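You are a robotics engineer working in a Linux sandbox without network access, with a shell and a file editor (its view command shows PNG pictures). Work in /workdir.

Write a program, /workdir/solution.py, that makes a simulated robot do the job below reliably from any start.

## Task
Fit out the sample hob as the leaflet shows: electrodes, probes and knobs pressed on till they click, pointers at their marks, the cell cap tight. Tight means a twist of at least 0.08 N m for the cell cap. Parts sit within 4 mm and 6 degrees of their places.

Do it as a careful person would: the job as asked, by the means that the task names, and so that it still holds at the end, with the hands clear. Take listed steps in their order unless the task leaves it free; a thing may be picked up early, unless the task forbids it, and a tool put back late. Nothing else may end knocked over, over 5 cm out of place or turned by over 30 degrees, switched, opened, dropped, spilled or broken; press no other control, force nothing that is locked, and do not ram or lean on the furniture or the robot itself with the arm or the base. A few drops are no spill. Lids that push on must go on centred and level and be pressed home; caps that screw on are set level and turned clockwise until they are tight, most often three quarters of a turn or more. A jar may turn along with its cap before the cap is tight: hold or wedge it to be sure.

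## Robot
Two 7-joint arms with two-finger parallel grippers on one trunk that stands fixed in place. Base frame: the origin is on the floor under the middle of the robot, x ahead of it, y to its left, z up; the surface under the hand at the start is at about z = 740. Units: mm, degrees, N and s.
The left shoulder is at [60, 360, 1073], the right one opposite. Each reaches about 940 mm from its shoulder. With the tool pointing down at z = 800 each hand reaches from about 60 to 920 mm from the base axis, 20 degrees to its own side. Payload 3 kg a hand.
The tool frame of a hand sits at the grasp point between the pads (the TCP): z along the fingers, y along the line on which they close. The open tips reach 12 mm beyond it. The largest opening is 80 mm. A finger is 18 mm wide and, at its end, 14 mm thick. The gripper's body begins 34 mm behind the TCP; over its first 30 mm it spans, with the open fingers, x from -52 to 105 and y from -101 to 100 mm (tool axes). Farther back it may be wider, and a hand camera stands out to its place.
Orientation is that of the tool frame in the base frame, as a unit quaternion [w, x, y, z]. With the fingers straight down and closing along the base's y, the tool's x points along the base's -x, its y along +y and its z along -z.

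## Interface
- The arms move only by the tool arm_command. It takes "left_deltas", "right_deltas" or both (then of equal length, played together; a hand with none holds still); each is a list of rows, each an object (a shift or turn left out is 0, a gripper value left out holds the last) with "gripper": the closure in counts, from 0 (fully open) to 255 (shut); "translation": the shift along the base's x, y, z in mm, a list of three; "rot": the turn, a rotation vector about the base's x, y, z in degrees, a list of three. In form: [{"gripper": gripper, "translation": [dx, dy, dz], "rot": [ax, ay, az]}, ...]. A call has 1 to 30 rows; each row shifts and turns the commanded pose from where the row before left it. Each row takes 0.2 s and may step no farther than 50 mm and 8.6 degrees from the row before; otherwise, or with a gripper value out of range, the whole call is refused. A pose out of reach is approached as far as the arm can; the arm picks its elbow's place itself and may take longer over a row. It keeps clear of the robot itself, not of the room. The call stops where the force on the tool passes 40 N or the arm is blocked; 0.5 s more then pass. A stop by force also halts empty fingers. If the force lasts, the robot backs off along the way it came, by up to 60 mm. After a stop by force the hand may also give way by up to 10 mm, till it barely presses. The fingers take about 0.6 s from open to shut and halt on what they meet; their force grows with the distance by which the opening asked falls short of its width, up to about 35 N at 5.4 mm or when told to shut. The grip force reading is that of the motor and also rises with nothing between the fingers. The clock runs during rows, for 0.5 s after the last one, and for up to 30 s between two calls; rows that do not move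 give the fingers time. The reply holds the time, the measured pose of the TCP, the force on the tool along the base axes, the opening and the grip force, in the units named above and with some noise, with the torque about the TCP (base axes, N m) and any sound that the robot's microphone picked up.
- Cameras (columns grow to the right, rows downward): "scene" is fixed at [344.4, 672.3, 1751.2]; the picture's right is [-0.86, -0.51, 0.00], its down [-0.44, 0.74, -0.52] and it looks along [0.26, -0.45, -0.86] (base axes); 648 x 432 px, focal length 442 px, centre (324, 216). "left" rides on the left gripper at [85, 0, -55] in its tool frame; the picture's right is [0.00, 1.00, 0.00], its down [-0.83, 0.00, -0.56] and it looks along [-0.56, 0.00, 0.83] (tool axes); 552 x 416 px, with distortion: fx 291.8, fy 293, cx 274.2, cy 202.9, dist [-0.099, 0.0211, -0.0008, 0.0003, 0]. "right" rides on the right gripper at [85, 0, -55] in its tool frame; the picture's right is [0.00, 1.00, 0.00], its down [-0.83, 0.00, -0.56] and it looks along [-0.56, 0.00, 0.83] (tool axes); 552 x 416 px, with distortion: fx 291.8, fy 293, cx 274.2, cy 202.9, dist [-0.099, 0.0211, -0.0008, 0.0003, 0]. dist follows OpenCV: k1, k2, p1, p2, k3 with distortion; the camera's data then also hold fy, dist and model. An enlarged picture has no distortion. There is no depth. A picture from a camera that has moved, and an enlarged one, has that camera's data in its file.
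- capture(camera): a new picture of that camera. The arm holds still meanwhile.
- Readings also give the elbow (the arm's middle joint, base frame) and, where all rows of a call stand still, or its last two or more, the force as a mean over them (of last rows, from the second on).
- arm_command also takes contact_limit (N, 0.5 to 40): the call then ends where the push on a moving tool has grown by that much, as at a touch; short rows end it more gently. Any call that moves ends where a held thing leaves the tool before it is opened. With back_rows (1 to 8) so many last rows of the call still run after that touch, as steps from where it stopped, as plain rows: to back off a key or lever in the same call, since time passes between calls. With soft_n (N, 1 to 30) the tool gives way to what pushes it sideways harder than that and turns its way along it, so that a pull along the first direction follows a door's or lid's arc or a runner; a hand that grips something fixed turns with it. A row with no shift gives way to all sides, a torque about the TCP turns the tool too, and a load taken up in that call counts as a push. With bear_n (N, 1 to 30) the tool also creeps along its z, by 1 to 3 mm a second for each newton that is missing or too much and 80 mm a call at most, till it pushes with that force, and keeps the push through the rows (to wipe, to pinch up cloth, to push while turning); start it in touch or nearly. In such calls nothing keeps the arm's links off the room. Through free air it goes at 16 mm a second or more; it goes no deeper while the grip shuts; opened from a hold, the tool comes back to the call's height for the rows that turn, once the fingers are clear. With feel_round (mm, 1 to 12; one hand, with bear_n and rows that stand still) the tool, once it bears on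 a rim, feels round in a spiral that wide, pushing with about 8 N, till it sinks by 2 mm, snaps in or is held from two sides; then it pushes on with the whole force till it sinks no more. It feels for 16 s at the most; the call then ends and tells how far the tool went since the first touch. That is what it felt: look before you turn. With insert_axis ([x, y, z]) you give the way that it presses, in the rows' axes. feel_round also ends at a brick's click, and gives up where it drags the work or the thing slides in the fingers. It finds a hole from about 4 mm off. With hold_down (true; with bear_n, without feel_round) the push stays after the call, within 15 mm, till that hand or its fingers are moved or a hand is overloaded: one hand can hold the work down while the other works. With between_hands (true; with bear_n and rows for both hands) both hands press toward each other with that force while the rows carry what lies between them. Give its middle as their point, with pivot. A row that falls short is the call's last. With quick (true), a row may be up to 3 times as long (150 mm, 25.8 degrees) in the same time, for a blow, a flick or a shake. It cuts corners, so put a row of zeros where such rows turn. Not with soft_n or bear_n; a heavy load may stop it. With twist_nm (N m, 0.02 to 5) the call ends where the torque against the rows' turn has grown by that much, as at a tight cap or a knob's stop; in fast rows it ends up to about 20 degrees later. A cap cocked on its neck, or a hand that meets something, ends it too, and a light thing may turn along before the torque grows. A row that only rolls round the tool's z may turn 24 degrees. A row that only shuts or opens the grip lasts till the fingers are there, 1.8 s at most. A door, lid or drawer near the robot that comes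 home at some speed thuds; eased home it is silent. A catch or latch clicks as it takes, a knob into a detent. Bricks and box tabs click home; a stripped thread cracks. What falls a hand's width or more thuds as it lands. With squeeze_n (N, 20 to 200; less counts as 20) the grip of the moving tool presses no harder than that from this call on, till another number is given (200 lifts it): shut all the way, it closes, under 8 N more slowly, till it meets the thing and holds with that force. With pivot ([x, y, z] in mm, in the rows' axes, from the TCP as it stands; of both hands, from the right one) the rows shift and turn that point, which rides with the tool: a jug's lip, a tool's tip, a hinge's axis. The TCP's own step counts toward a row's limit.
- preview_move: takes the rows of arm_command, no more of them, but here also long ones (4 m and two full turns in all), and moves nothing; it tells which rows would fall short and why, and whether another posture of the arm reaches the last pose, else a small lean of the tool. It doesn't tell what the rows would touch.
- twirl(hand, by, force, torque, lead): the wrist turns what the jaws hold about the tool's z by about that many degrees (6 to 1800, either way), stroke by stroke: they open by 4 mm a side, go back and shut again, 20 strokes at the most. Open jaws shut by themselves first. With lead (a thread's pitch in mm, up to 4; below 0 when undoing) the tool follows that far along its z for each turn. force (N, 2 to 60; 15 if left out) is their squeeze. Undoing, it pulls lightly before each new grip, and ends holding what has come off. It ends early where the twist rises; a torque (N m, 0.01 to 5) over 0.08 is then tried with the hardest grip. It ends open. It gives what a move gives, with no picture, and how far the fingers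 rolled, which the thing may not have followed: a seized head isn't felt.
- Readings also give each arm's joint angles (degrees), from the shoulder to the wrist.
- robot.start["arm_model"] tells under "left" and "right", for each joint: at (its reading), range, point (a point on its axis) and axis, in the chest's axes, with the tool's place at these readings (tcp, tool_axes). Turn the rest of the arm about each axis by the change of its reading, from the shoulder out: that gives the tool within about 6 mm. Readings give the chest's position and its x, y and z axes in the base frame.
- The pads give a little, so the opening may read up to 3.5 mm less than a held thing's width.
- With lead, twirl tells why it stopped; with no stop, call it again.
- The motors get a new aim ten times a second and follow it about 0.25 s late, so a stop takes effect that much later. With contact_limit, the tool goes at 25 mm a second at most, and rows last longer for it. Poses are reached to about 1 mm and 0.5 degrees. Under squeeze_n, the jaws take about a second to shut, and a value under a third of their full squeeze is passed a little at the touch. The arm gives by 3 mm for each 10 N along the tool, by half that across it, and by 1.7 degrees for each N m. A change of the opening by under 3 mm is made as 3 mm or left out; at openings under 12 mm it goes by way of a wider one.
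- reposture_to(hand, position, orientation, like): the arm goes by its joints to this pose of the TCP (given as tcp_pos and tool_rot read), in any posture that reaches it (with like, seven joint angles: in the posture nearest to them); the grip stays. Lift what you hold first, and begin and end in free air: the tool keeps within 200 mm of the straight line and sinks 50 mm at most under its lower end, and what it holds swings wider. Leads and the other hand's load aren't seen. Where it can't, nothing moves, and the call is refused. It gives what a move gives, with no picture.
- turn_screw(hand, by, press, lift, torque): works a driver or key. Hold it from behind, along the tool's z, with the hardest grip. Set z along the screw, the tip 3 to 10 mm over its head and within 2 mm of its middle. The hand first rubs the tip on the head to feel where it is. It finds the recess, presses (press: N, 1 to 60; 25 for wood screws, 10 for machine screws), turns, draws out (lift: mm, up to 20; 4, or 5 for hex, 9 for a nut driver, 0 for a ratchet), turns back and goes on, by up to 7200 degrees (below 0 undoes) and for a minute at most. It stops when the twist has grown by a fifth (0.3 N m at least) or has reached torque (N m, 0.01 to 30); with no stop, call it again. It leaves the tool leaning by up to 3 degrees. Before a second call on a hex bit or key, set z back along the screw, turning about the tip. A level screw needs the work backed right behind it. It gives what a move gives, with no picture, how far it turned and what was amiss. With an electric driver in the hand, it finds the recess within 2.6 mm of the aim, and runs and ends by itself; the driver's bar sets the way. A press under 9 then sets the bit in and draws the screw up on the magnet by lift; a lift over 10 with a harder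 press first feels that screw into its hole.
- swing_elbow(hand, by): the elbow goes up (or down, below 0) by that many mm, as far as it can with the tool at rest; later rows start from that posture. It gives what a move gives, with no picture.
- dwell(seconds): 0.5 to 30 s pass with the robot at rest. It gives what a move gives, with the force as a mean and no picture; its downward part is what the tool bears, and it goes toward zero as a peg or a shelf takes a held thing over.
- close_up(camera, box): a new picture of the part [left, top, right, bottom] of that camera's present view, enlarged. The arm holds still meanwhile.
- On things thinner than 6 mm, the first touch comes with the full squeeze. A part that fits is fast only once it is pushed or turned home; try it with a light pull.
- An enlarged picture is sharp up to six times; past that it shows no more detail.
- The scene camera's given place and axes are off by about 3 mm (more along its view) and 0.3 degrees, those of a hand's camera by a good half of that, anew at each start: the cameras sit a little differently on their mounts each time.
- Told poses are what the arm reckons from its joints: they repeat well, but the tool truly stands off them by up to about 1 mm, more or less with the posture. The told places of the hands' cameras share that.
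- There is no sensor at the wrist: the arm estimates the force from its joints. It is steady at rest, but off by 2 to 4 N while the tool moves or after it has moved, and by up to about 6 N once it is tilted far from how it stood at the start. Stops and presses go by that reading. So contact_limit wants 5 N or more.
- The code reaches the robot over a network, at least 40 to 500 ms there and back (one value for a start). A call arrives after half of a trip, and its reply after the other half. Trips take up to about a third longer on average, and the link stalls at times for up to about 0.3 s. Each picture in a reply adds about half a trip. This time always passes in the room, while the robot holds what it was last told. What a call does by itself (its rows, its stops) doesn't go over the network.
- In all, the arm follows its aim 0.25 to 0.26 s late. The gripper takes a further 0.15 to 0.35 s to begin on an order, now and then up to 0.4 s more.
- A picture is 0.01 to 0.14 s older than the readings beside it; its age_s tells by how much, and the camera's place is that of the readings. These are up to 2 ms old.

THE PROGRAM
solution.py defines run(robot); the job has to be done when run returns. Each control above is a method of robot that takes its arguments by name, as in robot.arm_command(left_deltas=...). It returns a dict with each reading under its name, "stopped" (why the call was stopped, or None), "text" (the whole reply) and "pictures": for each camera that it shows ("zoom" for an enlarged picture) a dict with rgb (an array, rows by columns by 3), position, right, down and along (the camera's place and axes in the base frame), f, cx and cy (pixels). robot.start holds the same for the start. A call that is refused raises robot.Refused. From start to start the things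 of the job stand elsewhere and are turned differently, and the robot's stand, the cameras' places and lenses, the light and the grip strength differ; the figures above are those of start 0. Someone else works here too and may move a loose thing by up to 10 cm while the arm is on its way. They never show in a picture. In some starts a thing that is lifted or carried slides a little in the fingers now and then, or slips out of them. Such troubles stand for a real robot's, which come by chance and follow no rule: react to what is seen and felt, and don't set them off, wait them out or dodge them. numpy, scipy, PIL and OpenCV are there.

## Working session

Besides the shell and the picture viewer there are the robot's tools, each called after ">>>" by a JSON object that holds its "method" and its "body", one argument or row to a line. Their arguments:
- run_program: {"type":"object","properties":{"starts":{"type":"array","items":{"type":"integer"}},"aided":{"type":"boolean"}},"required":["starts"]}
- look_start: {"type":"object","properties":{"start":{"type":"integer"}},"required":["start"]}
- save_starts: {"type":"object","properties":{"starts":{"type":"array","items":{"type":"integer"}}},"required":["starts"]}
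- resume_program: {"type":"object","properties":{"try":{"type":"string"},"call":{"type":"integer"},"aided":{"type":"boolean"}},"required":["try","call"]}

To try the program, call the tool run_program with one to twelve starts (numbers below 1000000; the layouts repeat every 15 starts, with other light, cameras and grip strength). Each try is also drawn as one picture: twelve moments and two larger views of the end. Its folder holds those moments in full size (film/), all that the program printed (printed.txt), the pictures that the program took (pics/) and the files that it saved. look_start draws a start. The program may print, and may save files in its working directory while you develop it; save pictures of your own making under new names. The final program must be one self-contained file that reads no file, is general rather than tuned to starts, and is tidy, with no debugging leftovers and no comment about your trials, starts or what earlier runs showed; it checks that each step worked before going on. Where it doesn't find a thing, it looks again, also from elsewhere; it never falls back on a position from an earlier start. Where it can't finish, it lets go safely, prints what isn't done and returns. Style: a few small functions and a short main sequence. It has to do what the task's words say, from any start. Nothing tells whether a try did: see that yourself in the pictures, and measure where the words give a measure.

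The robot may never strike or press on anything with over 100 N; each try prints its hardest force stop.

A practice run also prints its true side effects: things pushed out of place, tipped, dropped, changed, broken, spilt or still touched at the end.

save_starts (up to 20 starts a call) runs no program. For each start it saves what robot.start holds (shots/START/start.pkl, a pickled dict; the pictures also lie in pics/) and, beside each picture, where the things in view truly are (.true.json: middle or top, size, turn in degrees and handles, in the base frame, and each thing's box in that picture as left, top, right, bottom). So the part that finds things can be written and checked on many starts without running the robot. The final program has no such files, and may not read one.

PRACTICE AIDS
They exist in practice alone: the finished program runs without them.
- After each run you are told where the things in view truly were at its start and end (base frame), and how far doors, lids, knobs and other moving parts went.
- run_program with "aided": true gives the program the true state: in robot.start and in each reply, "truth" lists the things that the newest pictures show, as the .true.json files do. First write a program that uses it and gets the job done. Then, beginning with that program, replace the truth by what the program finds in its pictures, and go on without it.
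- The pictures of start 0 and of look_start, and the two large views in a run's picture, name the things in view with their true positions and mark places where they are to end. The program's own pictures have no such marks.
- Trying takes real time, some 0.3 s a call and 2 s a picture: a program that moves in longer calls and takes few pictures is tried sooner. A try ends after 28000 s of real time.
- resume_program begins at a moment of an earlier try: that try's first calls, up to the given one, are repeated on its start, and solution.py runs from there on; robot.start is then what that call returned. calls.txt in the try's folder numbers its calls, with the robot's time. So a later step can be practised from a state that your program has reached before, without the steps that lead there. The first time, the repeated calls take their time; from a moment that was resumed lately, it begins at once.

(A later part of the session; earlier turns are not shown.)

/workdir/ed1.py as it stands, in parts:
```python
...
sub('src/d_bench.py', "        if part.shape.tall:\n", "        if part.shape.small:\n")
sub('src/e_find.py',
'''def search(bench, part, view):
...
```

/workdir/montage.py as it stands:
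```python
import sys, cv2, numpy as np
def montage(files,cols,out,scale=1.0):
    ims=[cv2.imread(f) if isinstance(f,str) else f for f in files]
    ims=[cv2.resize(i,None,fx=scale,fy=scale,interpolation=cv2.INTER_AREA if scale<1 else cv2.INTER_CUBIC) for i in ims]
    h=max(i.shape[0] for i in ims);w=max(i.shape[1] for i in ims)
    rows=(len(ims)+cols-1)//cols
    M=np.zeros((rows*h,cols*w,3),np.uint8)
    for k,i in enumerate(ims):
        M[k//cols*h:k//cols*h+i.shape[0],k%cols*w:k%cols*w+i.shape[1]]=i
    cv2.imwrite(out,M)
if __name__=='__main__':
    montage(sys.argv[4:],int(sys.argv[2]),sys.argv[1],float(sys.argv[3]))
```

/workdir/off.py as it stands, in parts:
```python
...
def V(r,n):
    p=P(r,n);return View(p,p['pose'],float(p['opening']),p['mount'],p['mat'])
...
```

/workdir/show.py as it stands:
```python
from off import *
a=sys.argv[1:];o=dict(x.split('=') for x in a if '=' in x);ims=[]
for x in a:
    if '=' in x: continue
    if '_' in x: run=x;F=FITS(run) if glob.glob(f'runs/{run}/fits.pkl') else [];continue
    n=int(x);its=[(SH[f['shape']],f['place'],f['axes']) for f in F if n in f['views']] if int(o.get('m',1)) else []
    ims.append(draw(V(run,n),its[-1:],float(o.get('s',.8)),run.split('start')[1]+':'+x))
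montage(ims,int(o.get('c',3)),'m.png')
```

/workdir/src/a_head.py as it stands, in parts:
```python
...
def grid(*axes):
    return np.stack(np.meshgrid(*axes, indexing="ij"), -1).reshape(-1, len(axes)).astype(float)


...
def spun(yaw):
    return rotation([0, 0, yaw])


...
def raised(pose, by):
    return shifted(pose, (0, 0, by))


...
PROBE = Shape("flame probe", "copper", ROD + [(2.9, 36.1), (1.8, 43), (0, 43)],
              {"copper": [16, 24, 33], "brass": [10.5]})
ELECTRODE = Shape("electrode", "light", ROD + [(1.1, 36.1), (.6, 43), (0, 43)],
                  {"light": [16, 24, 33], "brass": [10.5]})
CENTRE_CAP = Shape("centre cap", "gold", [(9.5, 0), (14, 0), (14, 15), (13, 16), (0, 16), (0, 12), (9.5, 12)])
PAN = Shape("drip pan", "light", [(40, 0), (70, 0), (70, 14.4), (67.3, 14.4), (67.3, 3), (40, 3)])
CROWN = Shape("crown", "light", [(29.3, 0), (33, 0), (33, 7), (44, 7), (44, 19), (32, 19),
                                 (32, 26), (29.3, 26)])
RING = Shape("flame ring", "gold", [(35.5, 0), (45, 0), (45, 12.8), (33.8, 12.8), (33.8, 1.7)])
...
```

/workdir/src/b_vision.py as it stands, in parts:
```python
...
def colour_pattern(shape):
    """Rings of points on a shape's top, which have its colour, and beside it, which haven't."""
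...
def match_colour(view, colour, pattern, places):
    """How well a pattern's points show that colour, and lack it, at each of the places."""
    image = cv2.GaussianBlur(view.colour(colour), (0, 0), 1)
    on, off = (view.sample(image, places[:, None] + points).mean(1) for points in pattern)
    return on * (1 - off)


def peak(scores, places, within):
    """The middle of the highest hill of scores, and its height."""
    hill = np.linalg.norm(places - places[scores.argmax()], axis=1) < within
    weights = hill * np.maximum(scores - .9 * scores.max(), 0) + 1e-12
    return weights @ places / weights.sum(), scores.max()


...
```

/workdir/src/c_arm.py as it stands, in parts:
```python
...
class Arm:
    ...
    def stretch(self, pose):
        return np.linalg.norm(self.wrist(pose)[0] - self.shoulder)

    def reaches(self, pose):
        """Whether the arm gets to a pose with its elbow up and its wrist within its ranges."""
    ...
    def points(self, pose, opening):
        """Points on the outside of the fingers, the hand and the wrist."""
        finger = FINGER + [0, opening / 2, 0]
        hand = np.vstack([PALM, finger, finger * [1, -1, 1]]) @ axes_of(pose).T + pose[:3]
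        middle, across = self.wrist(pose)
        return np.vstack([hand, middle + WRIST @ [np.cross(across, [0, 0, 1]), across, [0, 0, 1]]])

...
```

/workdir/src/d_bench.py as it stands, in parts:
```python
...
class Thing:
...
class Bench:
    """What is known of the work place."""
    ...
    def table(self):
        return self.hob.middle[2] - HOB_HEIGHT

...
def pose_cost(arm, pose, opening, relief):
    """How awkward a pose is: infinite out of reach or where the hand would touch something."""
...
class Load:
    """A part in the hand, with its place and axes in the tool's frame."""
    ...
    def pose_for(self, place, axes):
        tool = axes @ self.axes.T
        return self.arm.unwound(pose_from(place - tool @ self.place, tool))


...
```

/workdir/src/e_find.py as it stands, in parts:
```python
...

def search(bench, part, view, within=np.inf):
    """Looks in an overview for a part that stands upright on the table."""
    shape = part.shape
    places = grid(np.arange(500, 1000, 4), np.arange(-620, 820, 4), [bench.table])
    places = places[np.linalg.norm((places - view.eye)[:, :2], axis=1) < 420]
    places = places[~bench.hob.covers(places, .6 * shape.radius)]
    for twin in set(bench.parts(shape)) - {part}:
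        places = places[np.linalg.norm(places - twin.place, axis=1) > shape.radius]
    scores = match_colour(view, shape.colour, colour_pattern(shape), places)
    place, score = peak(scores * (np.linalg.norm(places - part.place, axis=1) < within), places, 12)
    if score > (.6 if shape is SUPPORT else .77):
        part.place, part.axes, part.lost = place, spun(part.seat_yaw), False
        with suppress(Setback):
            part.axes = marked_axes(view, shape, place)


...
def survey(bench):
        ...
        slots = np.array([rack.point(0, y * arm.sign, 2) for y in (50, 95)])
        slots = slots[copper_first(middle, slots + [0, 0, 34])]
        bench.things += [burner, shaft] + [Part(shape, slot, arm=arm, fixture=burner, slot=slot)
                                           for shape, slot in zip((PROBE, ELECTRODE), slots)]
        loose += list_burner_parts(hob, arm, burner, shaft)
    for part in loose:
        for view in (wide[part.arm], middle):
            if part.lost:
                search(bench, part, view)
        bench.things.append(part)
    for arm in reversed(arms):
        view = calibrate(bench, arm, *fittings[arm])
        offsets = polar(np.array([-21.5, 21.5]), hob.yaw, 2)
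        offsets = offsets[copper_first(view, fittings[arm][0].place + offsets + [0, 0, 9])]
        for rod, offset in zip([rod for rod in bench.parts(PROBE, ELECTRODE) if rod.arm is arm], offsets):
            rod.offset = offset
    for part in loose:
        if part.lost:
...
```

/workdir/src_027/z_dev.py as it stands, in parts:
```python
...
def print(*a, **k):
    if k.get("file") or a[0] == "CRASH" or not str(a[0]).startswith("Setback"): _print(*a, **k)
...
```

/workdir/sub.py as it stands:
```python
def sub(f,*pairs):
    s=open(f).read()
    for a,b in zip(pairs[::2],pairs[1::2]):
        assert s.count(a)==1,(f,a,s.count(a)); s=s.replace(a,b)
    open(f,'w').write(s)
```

```bash
cd /workdir && cat > t22.py <<'EOF'
from off import *
import t18
def run(r):
    b = Bench([], t18.HOB, t18.RACK, [])
    out = []
    for n in (2, 3):
        v = V(r, n)
        places = grid(np.arange(500, 1000, 4), np.arange(200, 420, 4), [740.])
        s = match_colour(v, 'gold', colour_pattern(CENTRE_CAP), places)
        p, sc = peak(s, places, 12); out.append((n, p[:2].round().tolist(), round(float(sc), 2)))
    print(r, out)
for r in ['029_start5', '027_start5', '029_start4', '029_start8', '029_start3']: run(r)
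EOF
python t22.py; python show.py 029_start5 1 2 3 c=3 s=1 m=0
```

```text
029_start5 [(2, [560.0, 259.0], 0.48), (3, [550.0, 261.0], 0.99)]
027_start5 [(2, [560.0, 259.0], 0.48), (3, [550.0, 261.0], 0.99)]
029_start4 [(2, [565.0, 257.0], 0.93), (3, [562.0, 260.0], 1.0)]
029_start8 [(2, [567.0, 255.0], 1.0), (3, [568.0, 258.0], 0.99)]
029_start3 [(2, [599.0, 277.0], 1.0), (3, [601.0, 278.0], 0.99)]
```

View /workdir/m.png

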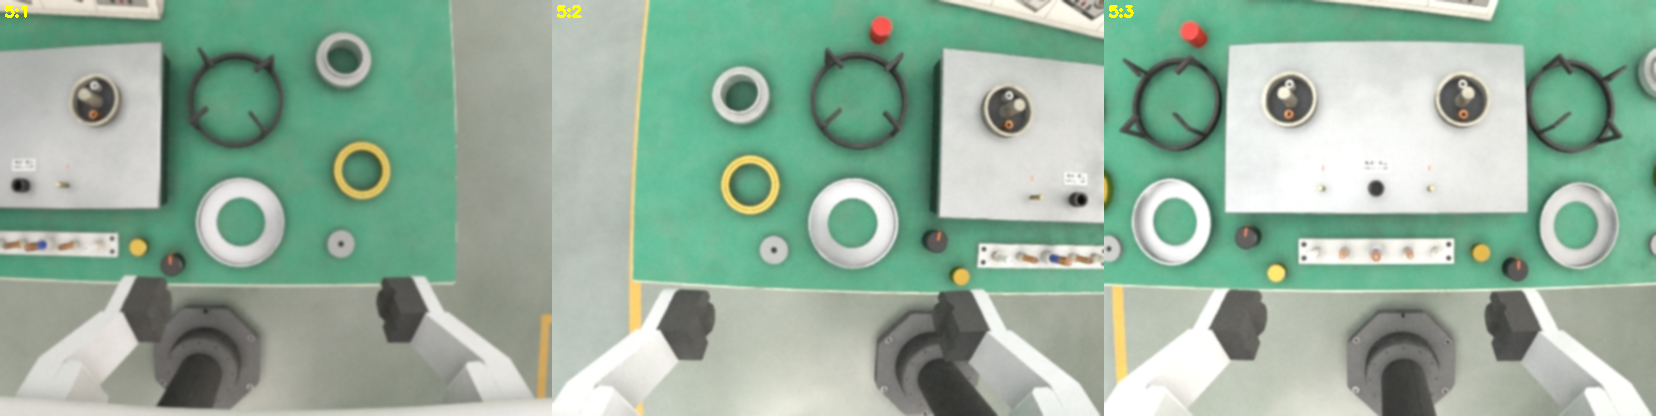

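```bash
cd /workdir && python - <<'EOF'
from sub import sub
sub('src/e_find.py', 'def search(bench, part, view, within=np.inf):\n    """Looks in an overview for a part that stands upright on the table."""',
 'def search(bench, part, view, within):\n    """Looks in an overview for a part that stands upright on the table, that near to its place."""',
 '                search(bench, part, view)\n', '                search(bench, part, view, 350)\n')
EOF
grep -E "cell cap" runs/029_start8/log.txt | grep -v END | tail -16 | cut -c1-190; echo; grep -E "right hand's flame probe|TRUTH" runs/029_start7/log.txt | sed -n '4,40p' | cut -c1-190
```

```text
539s c315 p72 PLAN left hand's cell cap [944.9 457.3 739.7] 45.82 [ 942.4  457.3  763.9 -180.    45.     0. ] 44 left
545s c319 p73 HELD left hand's cell cap [ 0.   0.1 -0.4] [-0.5  0.2 -0.5] 0.81 open 30.7 28.0
550s c322 p73 DROP left hand's cell cap 4
550s c322 p73 SETBACK left hand's cell cap dropped on purpose
551s c323 p73 FELL left hand's cell cap [840.4 314.7 874.8]
565s c334 p76 EXAM left hand's cell cap [840.4 314.7 753.2] [845.2 294.7 782.1] 87.37 0.0
593s c340 p79 EXAM left hand's cell cap [880.  359.7 753.2] [879.2 358.8 739.7] 0.38 0.69
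610s c342 p80 LOC left hand's cell cap [-4.   6.4 -0. ] 0.21
610s c342 p80 SETBACK left hand's cell cap can't measure the left hand's cell cap
628s c354 p83 EXAM left hand's cell cap [879.2 358.8 753.2] [879.3 358.8 739.4] 0.37 0.7
644s c356 p84 LOC left hand's cell cap [-3.9  6.3 -0. ] 0.22
644s c356 p84 SETBACK left hand's cell cap can't measure the left hand's cell cap
662s c368 p87 EXAM left hand's cell cap [879.3 358.8 753.2] [879.4 358.8 739.8] 0.32 0.7
680s c370 p88 LOC left hand's cell cap [-1.9  2.5  0. ] 0.3
680s c370 p88 SETBACK left hand's cell cap can't measure the left hand's cell cap
686s c376 p88 RESULT FAILED left hand's cell cap

329s c133 p27 LOC right hand's flame probe [ 1.1  2.6 -0. ] 0.68
329s c133 p27 PLAN right hand's flame probe [589.6  50.8 746. ] 6.59 [588.9  51.  781.9 165.    9.7  -2.6] 23 right
339s c139 p27 DROP right hand's flame probe 4
339s c139 p27 SETBACK right hand's flame probe dropped on purpose
344s c143 p27 FELL right hand's flame probe [790.  -20.9 854.8]
358s c151 p30 TRUTH [([789.0, 222.0, 822.0], 3)]
358s c151 p30 EXAM right hand's flame probe [790.  -20.9 819.2] [795.4 -18.7 841.8] 169.43 0.36
393s c157 p33 TRUTH [([789.0, 222.0, 822.0], 3)]
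393s c157 p33 EXAM right hand's flame probe [748.    0.1 816.8] [728.5   5.6 804.7] 90.23 0.6
393s c157 p33 PLAN right hand's flame probe [728.5   5.6 804.7] 48.66 [753.6  -2.  813.6 160.   -4.7   1.7] 22.81 right
414s c161 p33 ASIDE right hand's flame probe [681.  -87.  797.7] 90.24 -> 90 3.0 [676.8 -85.5 811.4 -19.7   4.4  -1.6]
438s c170 p35 TRUTH [([789.0, 222.0, 822.0], 3)]
438s c170 p35 EXAM right hand's flame probe [681.  -87.  803.1] [704.1 -93.2 804.3] 90.52 0.67
454s c171 p35 PLAN right hand's flame probe [704.1 -93.2 804.3] 1.21 [677.6 -83.8 815.  -20.   42.3 -15.4] 20.31 left
476s c178 p35 DOWN right hand's flame probe 7.27 entry 35.05 [-0.4  0.1  7.3 -0.   0.2  0.1] [-2.3  0.6 -0.1]
487s c183 p36 LOC right hand's flame probe [ 0.6 -4.6 -0. ] 0.27
487s c183 p36 SETBACK right hand's flame probe can't measure the right hand's flame probe
507s c195 p39 TRUTH [([789.0, 222.0, 822.0], 3)]
507s c195 p39 EXAM right hand's flame probe [589.6  50.8 767.5] [584.4  51.5 749.7] 14.18 0.32
546s c201 p42 TRUTH [([789.0, 222.0, 822.0], 3)]
546s c201 p42 EXAM right hand's flame probe [562.   50.8 761.6] [588.   51.4 760.8] 116.16 0.59
546s c201 p42 PLAN right hand's flame probe [588.   51.4 760.8] 42.66 [563.2  51.1 760.5   0.   30.    0. ] 20.42 right
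569s c205 p42 ASIDE right hand's flame probe [681.  -87.  797.7] 116.17 -> 90 0.33 [679.9 -86.6 813.9 -19.7   3.6  -1.3]
591s c214 p44 TRUTH [([789.0, 222.0, 822.0], 3)]
591s c214 p44 EXAM right hand's flame probe [681.  -87.  803.1] [701.1 -93.8 804.1] 90.65 0.63
606s c215 p44 PLAN right hand's flame probe [701.1 -93.8 804.1] 0.65 [674.7 -84.1 814.8 -20.   42.3 -15.4] 19.84 left
616s c219 p44 ASIDE right hand's flame probe [681.  -87.  797.7] 90.54 -> 90 0.0 [675.1 -84.9 814.3 -19.8  41.8 -14.9]
635s c228 p46 TRUTH [([789.0, 222.0, 822.0], 3)]
635s c228 p46 EXAM right hand's flame probe [681.  -87.  803.1] [702.2 -92.1 804.6] 90.76 0.65
650s c229 p46 PLAN right hand's flame probe [702.2 -92.1 804.6] 2.57 [675.6 -83.  815.2 -20.   42.3 -15.4] 20.91 left
659s c233 p46 ASIDE right hand's flame probe [681.  -87.  797.7] 90.75 -> 90 0.01 [674.6 -84.7 814.1 -19.8  42.  -15. ]
679s c242 p48 TRUTH [([789.0, 222.0, 822.0], 3)]
679s c242 p48 EXAM right hand's flame probe [681.  -87.  803.1] [701.9 -93.  804.8] 90.93 0.69
694s c243 p48 PLAN right hand's flame probe [701.9 -93.  804.8] 3.0 [675.3 -84.  815.4 -20.   42.3 -15.4] 21.06 left
705s c247 p48 ASIDE right hand's flame probe [681.  -87.  797.7] 90.93 -> 90 0.01 [674.3 -84.7 814.7 -19.8  41.6 -14.8]
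724s c256 p50 TRUTH [([789.0, 222.0, 822.0], 3)]
724s c256 p50 EXAM right hand's flame probe [681.  -87.  803.1] [702.2 -93.3 804.4] 90.72 0.65
```

```bash
cd /workdir && python show.py 029_start8 78 79 80 029_start7 35 36 38 39 41 c=4 s=.75; awk '$1>=171 && $1<=183' runs/029_start7/moves.txt | cut -c1-150; grep -E "left hand's cell |left hand's cell$" runs/029_start7/log.txt runs/029_start6/log.txt | grep -E "LOC|DOWN|SETBACK|ASIDE|FELT" | cut -c10-170
```

```text
171 454 arm_com right 6  [ 620.8 -358.5  979. ] [-0.4  0.8  0.2] 79.4 0.1 [ -10    9   11  122   -2   50 -112] 
172 459 arm_com left 21  [677.2 -85.2 865.5] [-2.6  0.4 -0.6] 20.6 0.0 [ 60  49 -24 102  20 -10   9] 
173 462 arm_com left 6 6 [677.9 -82.8 815.7] [-3.7  0.8 -1.3] 20.6 0.1 [ 58  56 -22  99  21 -13  10] 
174 463 arm_com left 1  [677.9 -82.7 815.7] [-3.7 -0.7 -0.2] 9.4 40.4 [ 58  56 -21  99  20 -13  10] 
175 464 arm_com left 2  [677.8 -83.  834.6] [-3.2  2.4 -1.1] 9.4 40.5 [ 58  53 -22 100  20 -12  10] 
176 471 arm_com left 27  [579.2  50.9 823.7] [-3.8  0.8 -1.4] 9.4 40.1 [ 92  62 -66 128 -46 -22 -72] 
177 472 arm_com left 1  [578.4  49.7 815.6] [-3.   0.6 -1.2] 9.4 40.6 [ 93  64 -66 128 -44 -23 -72] 
178 476 arm_com left 20 6 [577.5  50.8 781.4] [-2.3  0.6 -0.1] 9.4 40.3 [ 92  70 -64 126 -40 -25 -71] STOP
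179 478 arm_com left 1  [577.5  50.7 781.4] [-2.2  0.3 -0.6] 20.3 0.0 [ 92  70 -64 126 -40 -25 -71] 
180 479 arm_com left 2  [577.1  51.5 811.2] [-2.   0.  -1.7] 20.3 0.0 [ 93  65 -66 128 -43 -24 -72] 
181 483 arm_com left 13  [619.7 560.  980.8] [-0.6 -2.6  1.1] 20.3 0.1 [ -33   14   14  115   -4   52 -162] 
182 487 arm_com right 12  [582.4  61.9 856.4] [-1.4  1.5 -0.2] 79.4 0.0 [ 27  39  16  96 -26  51 -62] 
start7/log.txt:71s c32 p12 LOC left hand's cell [-1.3  1.7 -0. ] 0.59
start7/log.txt:85s c39 p13 LOC left hand's cell cap [ 2.5  1.6 -0. ] 0.73
start7/log.txt:92s c43 p14 LOC left hand's cell cap [-2.5 -2.1  0. ] 0.75
start7/log.txt:96s c46 p15 LOC left hand's cell cap [-2.9 -1.2  0. ] 0.81
start7/log.txt:107s c50 p15 DOWN left hand's cell -0.1 entry 16.0 [ 1.2 -0.1 -0.1  0.1 -0.  -0. ] [-0.5 -1.1  2.4]
start7/log.txt:1458s c618 p134 LOC left hand's cell [ 0.8 -0.1 -0. ] 0.71
start7/log.txt:1467s c624 p134 SETBACK left hand's cell dropped on purpose
start7/log.txt:1552s c646 p140 ASIDE left hand's cell [681.  283.  797.7] 91.54 -> 90 0.0 [ 682.4  278.9  811.7 -180.2   -0.    -1.4]
start7/log.txt:1589s c658 p142 ASIDE left hand's cell [681.  283.  797.7] 85.89 -> 90 0.13 [677.4 276.4 816.5  62.1  13.9  25.7]
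start7/log.txt:1638s c673 p144 ASIDE left hand's cell [681.  283.  797.7] 0.11 -> 0 0.5 [673.7 276.8 830.6 220.5  33.   28.1]
start7/log.txt:1653s c680 p145 LOC left hand's cell [ 3.5 -6.1  0. ] 0.0
start7/log.txt:1653s c680 p145 SETBACK left hand's cell can't measure the left hand's cell
start7/log.txt:1738s c702 p151 ASIDE left hand's cell [681.  283.  797.7] 89.56 -> 90 0.0 [677.7 287.6 813.2   0.4  15.   -0.4]
start7/log.txt:1740s c703 p151 SETBACK left hand's cell stopped in row 4 (left hand): the held thing left the tool; the commanded pose is now the measured one
start7/log.txt:1830s c725 p157 ASIDE left hand's cell [681.  283.  797.7] 90.07 -> 90 0.0 [679.  289.  813.3   0.1  19.9  -0. ]
start7/log.txt:1872s c738 p159 ASIDE left hand's cell [681.  283.  797.7] 90.45 -> 90 2.0 [674.3 279.1 814.5  30.   25.5  14.9]
start7/log.txt:1931s c755 p161 DOWN left hand's cell 2.61 entry 28.18 [ 0.4  0.5  2.6  0.1 -0.   0.1] [-0.9  0.6  2.7]
start7/log.txt:1940s c760 p162 LOC left hand's cell [-0.4 -0.5  0. ] 0.73
start7/log.txt:1954s c767 p162 DOWN left hand's cell 0.6 entry 38.0 [-0.3  0.2  0.6 -0.  -0.1 -0. ] [-0.9 -1.6  2.9]
start7/log.txt:1962s c771 p163 LOC left hand's cell cap [6.6 8.  0. ] 0.73
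start7/log.txt:1964s c773 p164 LOC left hand's cell cap [ 0.1 -0.1 -0. ] 0.77
start7/log.txt:1976s c780 p165 SETBACK left hand's cell cap dropped on purpose
start7/log.txt:2040s c800 p172 LOC left hand's cell cap [-0.3 -0.6  0. ] 0.8
start7/log.txt:2056s c809 p174 DOWN left hand's cell cap 0.67 entry 17.0 [ 0.1 -0.4  0.7 -0.   0.1  0.2] [-2.3  0.8  1.9]
start6/log.txt:64s c32 p12 LOC left hand's cell [-1.4  2.  -0. ] 0.66
start6/log.txt:77s c39 p13 LOC left hand's cell cap [0.2 0.9 0. ] 0.67
start6/log.txt:83s c43 p14 LOC left hand's cell cap [ 3.5 -1.  -0. ] 0.6
start6/log.txt:87s c46 p15 LOC left hand's cell cap [ 5.5 -1.7  0. ] 0.75
start6/log.txt:96s c50 p15 DOWN left hand's cell 0.3 entry 16.0 [-0.3 -0.7  0.3 -0.2  0.   0.1] [-0.4  0.9  2.4]
start6/log.txt:1171s c506 p111 LOC left hand's cell [-0.6 -0.9 -0. ] 0.64
start6/log.txt:1180s c512 p111 SETBACK left hand's cell dropped on purpose
start6/log.txt:1267s c534 p117 ASIDE left hand's cell [683.3 283.3 798.1] 90.84 -> 90 2.43 [682.7 277.7 813.9 -34.  -25.1  16.1]
start6/log.txt:1318s c548 p119 ASIDE left hand's cell [683.3 283.3 798.1] 0.31 -> 0 1.06 [675.4 277.1 830.5 218.3  34.9  27.6]
start6/log.txt:1331s c555 p120 LOC left hand's cell [ 0.  -2.6  0. ] 0.0
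start6/log.txt:1331s c555 p120 SETBACK left hand's cell can't measure the left hand's cell
start6/log.txt:1398s c577 p126 ASIDE left hand's cell [683.3 283.3 798.1] 97.24 -> 90 3.5 [679.7 281.3 811.8  29.9  -6.5  -4. ]
start6/log.txt:1456s c595 p128 DOWN left hand's cell 10.64 entry 16.0 [ 0.1  0.1 10.6  0.2  0.4  0.1] [-1.6 -3.   1.2]
start6/log.txt:1475s c601 p129 LOC left hand's cell [-0.4  0.8  0. ] 0.71
start6/log.txt:1488s c608 p129 DOWN left hand's cell 0.0 entry 38.0 [ 0.  -0.2  0.   0.  -0.2 -0.1] [1.5 0.3 0.5]
start6/log.txt:1496s c612 p130 LOC left hand's cell cap [ 1.1  1.7 -0. ] 0.73
start6/log.txt:1506s c619 p131 SETBACK left hand's cell cap dropped on purpose
start6/log.txt:1564s c639 p138 LOC left hand's cell cap [0.2 0.3 0. ] 0.74
start6/log.txt:1579s c648 p140 DOWN left hand's cell cap 0.61 entry 17.0 [-0.2  0.4  0.6 -0.  -0.  -0.1] [ 3.1 -1.3  3. ]
```

View /workdir/m.png

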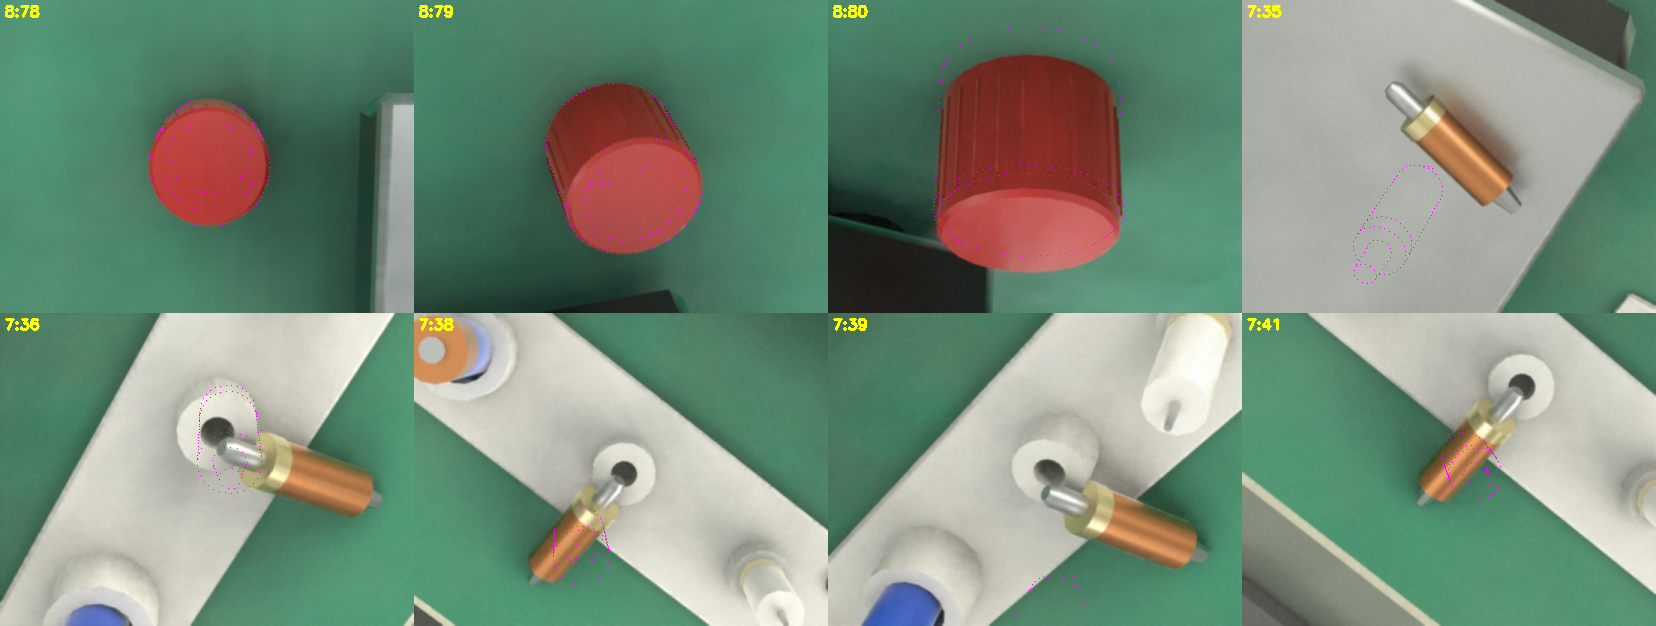

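```bash
cd /workdir && awk '$1>=543 && $1<=555' runs/029_start6/moves.txt | cut -c1-150; sed -n '/c534 /,/c577 /p' runs/029_start6/log.txt | cut -c1-200; grep -h -B3 -A6 -E "didn't close|doesn't go in" runs/029_start*/log.txt | grep -vE "TRUTH|SEAT|RESULT" | cut -c1-190
```

```text
543 1303 arm_com left 6  [619.9 559.5 979.2] [ 0.6 -0.4 -0.3] 80.0 0.1 [  20   18  -42  115   15   53 -127] 
544 1307 arm_com right 16  [673.3 272.7 868. ] [ 0.6 -2.   0.7] 27.6 0.0 [ 52  66  -8  61  34  10 -29] 
545 1310 arm_com right 6 6 [674.6 271.9 815.6] [-1.2 -2.2  1.5] 27.6 0.0 [ 51  74  -6  54  33   7 -29] 
546 1311 arm_com right 1  [674.4 272.  815.4] [-0.8 -2.   1. ] 12.7 29.2 [ 51  74  -6  54  33   7 -29] 
547 1312 arm_com right 2  [674.6 271.8 835. ] [ 0.1 -3.1  0.7] 12.7 29.3 [ 52  71  -6  57  33   8 -29] 
548 1318 arm_com right 25  [577.2  98.3 806.8] [-1.  -2.1  0.5] 0.0 22.7 [  86   57  -48  112  -23   -8 -100] STOP
549 1320 arm_com right 9  [675.4 276.7 850.7] [ 0.1 -2.5  0. ] 0.0 22.7 [  43   70    3   57  -32   11 -146] 
550 1322 arm_com right 8 6 [675.4 277.3 828. ] [-0.3 -1.2  0.5] 0.0 22.9 [  43   73    3   53  -32   11 -147] 
551 1323 arm_com right 1  [675.4 277.3 828.1] [-0.3 -1.2  0.5] 23.0 0.1 [  43   73    3   53  -32   11 -147] 
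552 1324 arm_com right 2  [675.3 277.3 857.3] [ 0.2 -3.3 -1.1] 23.0 0.1 [  42   69    4   57  -32   12 -147] 
553 1328 arm_com right 16  [ 620.2 -360.5  981. ] [-1.   0.9  1.4] 23.0 0.1 [ -17    8   17  122   -3   49 -163] 
554 1331 arm_com left 9  [683.3 283.1 926. ] [ 1.4  0.1 -2.2] 80.0 0.1 [ 35  27 -31 109  18  49 -94] 
1267s c534 p117 ASIDE left hand's cell [683.3 283.3 798.1] 90.84 -> 90 2.43 [682.7 277.7 813.9 -34.  -25.1  16.1]
1288s c542 p119 TRUTH [([679.0, 279.0, 805.0], 90)]
1288s c542 p119 EXAM left hand's cell [683.3 283.3 805.1] [692.7 298.7 805.3] 89.78 0.78
1303s c543 p119 PLAN left hand's cell [692.7 298.7 805.3] 7.1 [673.9 272.5 814.8  50.   28.9  34.5] 27.79 right
1318s c548 p119   ! stopped in row 24 (right hand): the held thing left the tool; the commanded pose is now the measured one
1318s c548 p119 ASIDE left hand's cell [683.3 283.3 798.1] 0.31 -> 0 1.06 [675.4 277.1 830.5 218.3  34.9  27.6]
1331s c555 p120 LOC left hand's cell [ 0.  -2.6  0. ] 0.0
1331s c555 p120 SETBACK left hand's cell can't measure the left hand's cell
1348s c567 p123 TRUTH [([622.0, 136.0, 749.0], 96)]
1348s c567 p123 EXAM left hand's cell [683.3 283.3 823.1] [678.8 297.3 880.5] 142.01 0.0
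1376s c573 p126 TRUTH [([622.0, 136.0, 749.0], 96)]
1376s c573 p126 EXAM left hand's cell [622.  136.3 756.1] [600.4 124.1 752.2] 96.25 0.64
1376s c573 p126 PLAN left hand's cell [600.4 124.1 752.2] 94.41 [ 626.6  138.3  755.6 -180.    -0.     0. ] 49.77 left
1398s c577 p126 ASIDE left hand's cell [683.3 283.3 798.1] 97.24 -> 90 3.5 [679.7 281.3 811.8  29.9  -6.5  -4. ]
1024s c462 p106 LOC left hand's knob seal [ 0.9 -0.8 -0. ] 0.84
1024s c462 p106 PLAN left hand's knob seal [569.  589.8 740.4] 0.0 [ 569.   589.8  753.7 -135.     0.     0. ] 58 left
1028s c465 p106 SETBACK left hand's knob seal the fingers didn't close on the left hand's knob seal
1044s c477 p109 EXAM left hand's knob seal [569.  589.8 743.4] [561.7 601.3 791.6] 92.86 0.0
1072s c483 p112 EXAM left hand's knob seal [622.  638.  743.4] [621.5 638.3 739.7] 0.09 0.8
1080s c485 p113 LOC left hand's knob seal [-0.3  0.3 -0. ] 0.85
1080s c485 p113 PLAN left hand's knob seal [621.3 638.5 740.4] 0.25 [621.3 638.5 753.7 -60.    0.    0. ] 58 left
--
1279s c512 p108 PLAN right hand's flame ring [ 701.7 -419.9  739.7] 22.4 [ 691.5 -458.1  757.5  165.     0.     0. ] 23 right
1285s c516 p109 HELD right hand's flame ring [ 1.4  0.1 -0.8] [-0. -0.  0.] 0.88 open 11.9 40.7
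1290s c519 p110 HELD right hand's flame ring [-0.2 -0.4 -0.3] [ 0.  -0.3 -0. ] 0.85 open 11.9 39.8
1290s c519 p110 SETBACK right hand's flame ring the right hand's flame ring doesn't go in
1296s c524 p110 ASIDE right hand's flame ring [ 710.  -390.   739.7] 0.4 -> 0 0.0 [ 674.4 -409.   755.4  119.7   -0.    -0. ]
1306s c530 p111 LOC right hand's flame ring [0.3 1.1 0. ] 0.95
1306s c530 p111 PLAN right hand's flame ring [ 710.3 -388.9  739.7] 21.65 [ 676.1 -408.6  757.5  120.     0.     0. ] 23 right
1311s c534 p112 HELD right hand's flame ring [ 0.2 -1.  -1.2] [ 0.  -0.1 -0. ] 0.87 open 11.9 40.1
1317s c537 p113 HELD right hand's flame ring [0.1 0.3 0.4] [-0.1 -0.2 -0. ] 0.86 open 11.9 40.0
1322s c539 p113 DOWN right hand's flame ring 3.01 entry 17.68 [-0.2 -1.3  3.  -0.2 -0.   0.1] [-0.5  0.8 -1.5]
--
469s c270 p64 PLAN right hand's pan support [ 919.5 -239.7  740. ] 18.96 [ 878.4 -201.6  799.3  137.2   22.   -20.4] 26 right
473s c274 p65 HELD right hand's pan support [ 0.3 -0.3 -0.1] [-0.4 -0.1 -0.2] 0.96 open 5.6 27.5
478s c277 p66 HELD right hand's pan support [-6.5  0.7  0.9] [ 0.1 -5.6  0.1] 0.93 open 5.6 27.6
478s c277 p66 SETBACK right hand's pan support the right hand's pan support doesn't go in
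483s c282 p66 ASIDE right hand's pan support [ 780.  -280.   739.7] 5.18 -> 0 0.0 [ 739.1 -239.4  797.5  135.6   25.6  -24.9]
494s c288 p67 LOC right hand's pan support [0.2 1.9 0. ] 0.9
494s c288 p67 PLAN right hand's pan support [ 780.2 -278.1  739.7] 0.01 [ 742.2 -316.5  796.2   45.3    0.     0. ] 26 right
498s c292 p68 HELD right hand's pan support [ 0.3 -0.7 -0.7] [ 0.  -0.2  0. ] 0.7 open 5.6 28.2
503s c295 p69 HELD right hand's pan support [ 0.3 -0.2 -0.4] [-0.1 -0.1 -0. ] 0.73 open 5.6 28.1
510s c297 p69 DOWN right hand's pan support 0.99 entry 45.0 [-0.  -0.3  1.  -0.  -0.   0.4] [ 0.6 -0.1 -2. ]
```

```bash
cd /workdir && sed -n '/c658 /,/c680 /p' runs/029_start7/log.txt | cut -c1-200;  awk '$1>=667 && $1<=674' runs/029_start7/moves.txt | cut -c1-150; awk '$1>=699 && $1<=704' runs/029_start7/moves.txt | cut -c1-150; grep -h "left the tool" runs/02[5-9]_start*/log.txt | grep -v SETBACK | wc -l;  grep -l "1290s c519" runs/029*/log.txt; cat mock.py | head -60
```

```text
1589s c658 p142 ASIDE left hand's cell [681.  283.  797.7] 85.89 -> 90 0.13 [677.4 276.4 816.5  62.1  13.9  25.7]
1609s c667 p144 TRUTH [([681.0, 282.0, 805.0], 90)]
1609s c667 p144 EXAM left hand's cell [681.  283.  804.7] [692.9 302.8 803.6] 88.38 0.7
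1622s c668 p144 PLAN left hand's cell [692.9 302.8 803.6] 3.35 [677.1 274.6 813.9  60.   22.5  39. ] 23.76 right
1638s c673 p144   ! stopped in row 23 (right hand): the held thing left the tool; the commanded pose is now the measured one
1638s c673 p144 ASIDE left hand's cell [681.  283.  797.7] 0.11 -> 0 0.5 [673.7 276.8 830.6 220.5  33.   28.1]
1653s c680 p145 LOC left hand's cell [ 3.5 -6.1  0. ] 0.0
668 1622 arm_com left 6  [620.8 559.1 980.4] [-2.3 -0.8  0.1] 80.1 0.0 [ -22   14    2  115    0   52 -116] 
669 1626 arm_com right 16  [676.4 274.3 868. ] [0.3 0.  1.6] 24.1 0.0 [ 49  67  -2  57  42  15 -49] 
670 1629 arm_com right 6 6 [677.1 274.4 814.1] [0.3 0.9 1.5] 24.1 0.0 [ 47  75   0  50  42  14 -50] 
671 1631 arm_com right 1  [677.1 274.3 814.1] [0.2 0.9 1.6] 12.9 40.0 [ 47  75   0  50  42  14 -50] 
672 1632 arm_com right 2  [677.1 275.2 834. ] [ 0.6  0.5 -0.1] 12.9 40.2 [ 48  72   0  53  42  14 -49] 
673 1638 arm_com right 24  [579.4  97.2 818. ] [0.1 0.1 1.2] 0.0 29.4 [  84   54  -45  114  -11   -9 -116] STOP
674 1640 arm_com right 8  [674.  276.7 851.6] [-1.  -0.4  0.8] 0.0 30.0 [  43   69    3   58  -25   11 -155] 
699 1734 arm_com left 18  [628.7 141.1 776.3] [-0.6 -1.4 -0.1] 70.0 0.1 [ 46  39 -21 120  29  11   3] 
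700 1735 arm_com left 3 6 [627.6 140.6 754.5] [-2.2 -0.3  0.1] 70.0 0.1 [ 44  42 -18 119  30   9   2] 
701 1737 arm_com left 1  [627.7 140.7 754.9] [-1.8 -1.5 -1.3] 47.6 40.5 [ 44  42 -18 119  30   9   3] 
702 1738 arm_com left 2  [627.6 140.4 774.3] [-2.4 -1.8 -2. ] 47.6 40.2 [ 47  40 -22 120  31  11   2] 
703 1740 arm_com left 7  [643.9 188.8 853. ] [-2.1 -0.9  0.1] 5.9 0.0 [ 48  29 -29 124  26  18   0] STOP
704 1741 arm_com left 3  [644.1 189.2 852.9] [-2.5 -1.5  0.8] 0.0 31.2 [ 48  29 -29 124  26  17   0] 
12
runs/029_start7/log.txt
import pickle,json,sys,time,glob
src=''.join(open(f).read() for f in sorted(glob.glob('src/[a-f]_*.py')))
exec(src)
np.set_printoptions(precision=0,suppress=True,linewidth=200)
VERB=len(sys.argv)>1
def note(*a):
    if a[0] in('PLAN',): OUT.append(f"{a[1].shape.name.split()[-1]}{a[1].arm.side[0]} c{a[3]:.0f} t{np.hypot(*a[4][4:]):.0f} y{wrap(a[4][3]):.0f}")
    elif a[0] in ('SETBACK','CAP','ROOM','AWKWARD'): OUT.append(' '.join(str(round(x) if isinstance(x,float) and np.isfinite(x) else x) for x in a))
class Mock:
    def __init__(s,start):
        s.Refused=KeyError;s.start=start;s.st={k:v for k,v in start.items() if k!='pictures'};s.t=0;s.calls=0;s.width=0
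        s.st['left_gripper_force']=s.st['right_gripper_force']=30
    def arm_command(s,**k):
        side='left' if 'left_deltas' in k else 'right';s.calls+=1;s.t+=.7
        for r in k[side+'_deltas']:
            t=np.array(r.get('translation',[0,0,0]));w=np.array(r.get('rot',[0,0,0]))
            assert np.linalg.norm(t)<=50 and np.linalg.norm(w)<=8.6,(t,w)
            s.t+=max(.2,np.linalg.norm(t)/25 if 'contact_limit' in k else 0)+(1 if len(r)==1 else 0)
            s.st[side+'_tcp_pos']=np.array(s.st[side+'_tcp_pos'])+t
            R=Rotation.from_rotvec(w,degrees=True)*Rotation.from_quat(np.roll(s.st[side+'_tool_rot'],-1));s.st[side+'_tool_rot']=np.roll(R.as_quat(),1)
            if 'gripper' in r: s.st[side+'_opening']=max(s.width,80*(1-r['gripper']/255))
        return dict(s.st,stopped=None,text='snap')
    def twirl(s,**k): return dict(s.st,stopped='the twist at the wrist rose to the torque asked for',text='')
CAPS=[(944,345),(937,292),(950,295),(939,315),(939,380),(934,404),(940,393),(933,398),(944,413),(948,301),(937,300),(941,396),(938,284),(946,403),(955,429)]
NAMES={'centre cap':CENTRE_CAP,'drip pan':PAN,'burner crown':CROWN,'flame ring':RING,'pan support':SUPPORT,'knob seal':SEAL,'pointer knob':KNOB}
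def survey(b):
    left,right=arms=b.arms
    b.hob,b.rack=Block(np.array([775,100,798.]),0,(125,215)),Block(np.array([588,100,744.]),0,(20,125))
    hob=b.hob;neck=Thing(NECK,hob.point(-90,0));c=np.array([588,100,744.])
    b.things+=[neck,Part(CELL,c,arm=left,fixture=neck,offset=[0,0,-26],slot=c),Part(CELL_CAP,np.r_[CAPS[S],740.],arm=left,fixture=neck,offset=[0,0,7])]
    b.things+=[Thing(ROD_HOLDER if y else CELL_HOLDER,b.rack.point(0,y)) for y in (-95,-50,0,50,95)]
    T=json.load(open(f'shots/{S}/pics/000_scene.true.json'))['things']+[dict(name='pointer knob',centre=[600,-135,0],yaw=-80)]
    for arm in arms:
        burner=Thing(BURNER,hob.point(35,122*arm.sign));shaft=Thing(SHAFT,hob.point(-90,75*arm.sign));b.things+=[burner,shaft]
        for sh,y,x in ((PROBE,50,-21.5),(ELECTRODE,95,21.5)):
            p=np.array([588,100+y*arm.sign,746.]);b.things.append(Part(sh,p,arm=arm,fixture=burner,offset=[x,0,2],slot=p))
        for part in list_burner_parts(hob,arm,burner,shaft):
            t=[t for t in T if NAMES.get(t['name']) is part.shape and (t['centre'][1]-100)*arm.sign>0][0]
            part.place=np.r_[t['centre'][:2],740.];part.axes=spun(t['yaw']+90+part.seat_yaw);part.lost=False;b.things.append(part)
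        park(b,arm)
    return b
Arm.look=lambda s,p=None:None
def locate(*a): pass
def measure_load(*a): return 1
def check_seat(*a): pass
_pu=pick_up
def pick_up(bench,arm,part,plan):
    R.width=HOLDS[part.shape].width;_pu(bench,arm,part,plan);R.width=0
def one(s):
    global S,OUT,R
    S=s;OUT=[];R=Mock(pickle.load(open(f'shots/{S}/start.pkl','rb')));t=time.time()
    run(R)
    print(S,f'robot {R.t:.0f}s calls {R.calls} cpu {time.time()-t:.0f}s',' | '.join(o for o in OUT if VERB or o.startswith(('SET','ROOM','AWK')) or o[0].islower() and int(o.split()[1][1:])>22),flush=True)
from multiprocessing import Pool
with Pool(2) as p: p.map(one,list(map(int,sys.argv[1:])) if VERB else range(15),1)
```

```bash
cd /workdir && cat > t23.py <<'EOF'
from off import *
import t18
class A(Arm):
    def __init__(s, side): s.side, s.sign = side, 1 if side == 'left' else -1; s.shoulder = np.array([60, 360 * s.sign, 1073])
arm = A('right'); B = np.array([810, -22, 797.7])
b = Bench([], t18.HOB, t18.RACK, [Thing(s, np.array(q, float)) for s, q in t18.FIX])
b.things += [Thing(PAN, B), Thing(CROWN, B + [0, 0, 5]), Thing(CENTRE_CAP, B + [0, 0, 22]), Thing(PROBE, B + [-21.5, 0, 2]), Thing(ELECTRODE, B + [21.5, 0, 2])]
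ring = Thing(RING, np.array([701.7, -419.9, 739.7])); pose = np.array([691.5, -458.1, 757.5, 165, 0, 0])
relief = b.relief(); goal = Thing(RING, B + [0, 0, 24])
for shift in ([0, 0, 0], [1.4, .1, -.8], [1.2, -.3, -1.1], [0, 0, -1.5], [0, 1, 0], [0, -1, 0], [0,-1,-1.2]):
    load = Load(arm, ring, pose); load.place = load.place + shift; out = []
    for yaw in range(0, 360, 15):
        p = raised(load.pose_for(goal.place, spun(yaw)), 4)
        if arm.reaches(p):
            pts = arm.points(p, 17); bad = pts[pts[:, 2] < relief(pts, 1) + .3]
            out.append((yaw, round(arm.stretch(p)), pose_cost(arm, p, 17, relief), ((bad[0] - B).round(1).tolist() if len(bad) else '')))
    print(shift, len(out), sorted(out, key=lambda o: o[2])[:2], sum(np.isfinite(o[2]) for o in out))
EOF
python t23.py; grep -h "HELD.*flame ring" runs/02[4-9]_start*/log.txt | sed 's/.*ring \[\([^]]*\)\].*/\1/' | awk '{print $3}' | sort -n | head -8 | tr '\n' ' '; grep -h "DOWN.*flame ring" runs/02[4-9]_start*/log.txt | awk '{print $9}' | sort -n | tr '\n' ' '
```

```text
[0, 0, 0] 8 [(345, 703, np.float64(23.405945050482046), ''), (0, 711, np.float64(34.391622541237496), '')] 3
[1.4, 0.1, -0.8] 8 [(345, 703, np.float64(37.29014636695854), ''), (0, 710, np.float64(47.846536565692645), '')] 2
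[1.2, -0.3, -1.1] 8 [(345, 702, np.float64(22.010322779277146), ''), (0, 709, np.float64(32.738704977917735), '')] 2
[0, 0, -1.5] 8 [(345, 703, np.float64(23.480327021717812), ''), (0, 711, np.float64(34.46523794333558), '')] 3
[0, 1, 0] 8 [(345, 704, np.float64(39.597055680380606), ''), (0, 711, np.float64(50.29574353963352), '')] 2
[0, -1, 0] 8 [(345, 702, np.float64(22.215535592296135), ''), (0, 710, np.float64(33.48869836967452), '')] 3
[0, -1, -1.2] 8 [(345, 703, np.float64(22.274724477940538), ''), (0, 710, np.float64(33.54726076129299), '')] 3
-1.2 -1.2 -1.2 -1.2 -1. -0.9 -0.9 -0.8 0.58 0.8 1.1 1.12 1.26 1.29 1.33 1.37 1.48 1.57 1.65 1.7 1.72 1.8 1.8 1.82 1.85 1.89 1.95 2.06 2.13 2.22 2.31 2.43 2.45 2.46 2.48 2.51 2.89 2.93 3.01 3.03 
```

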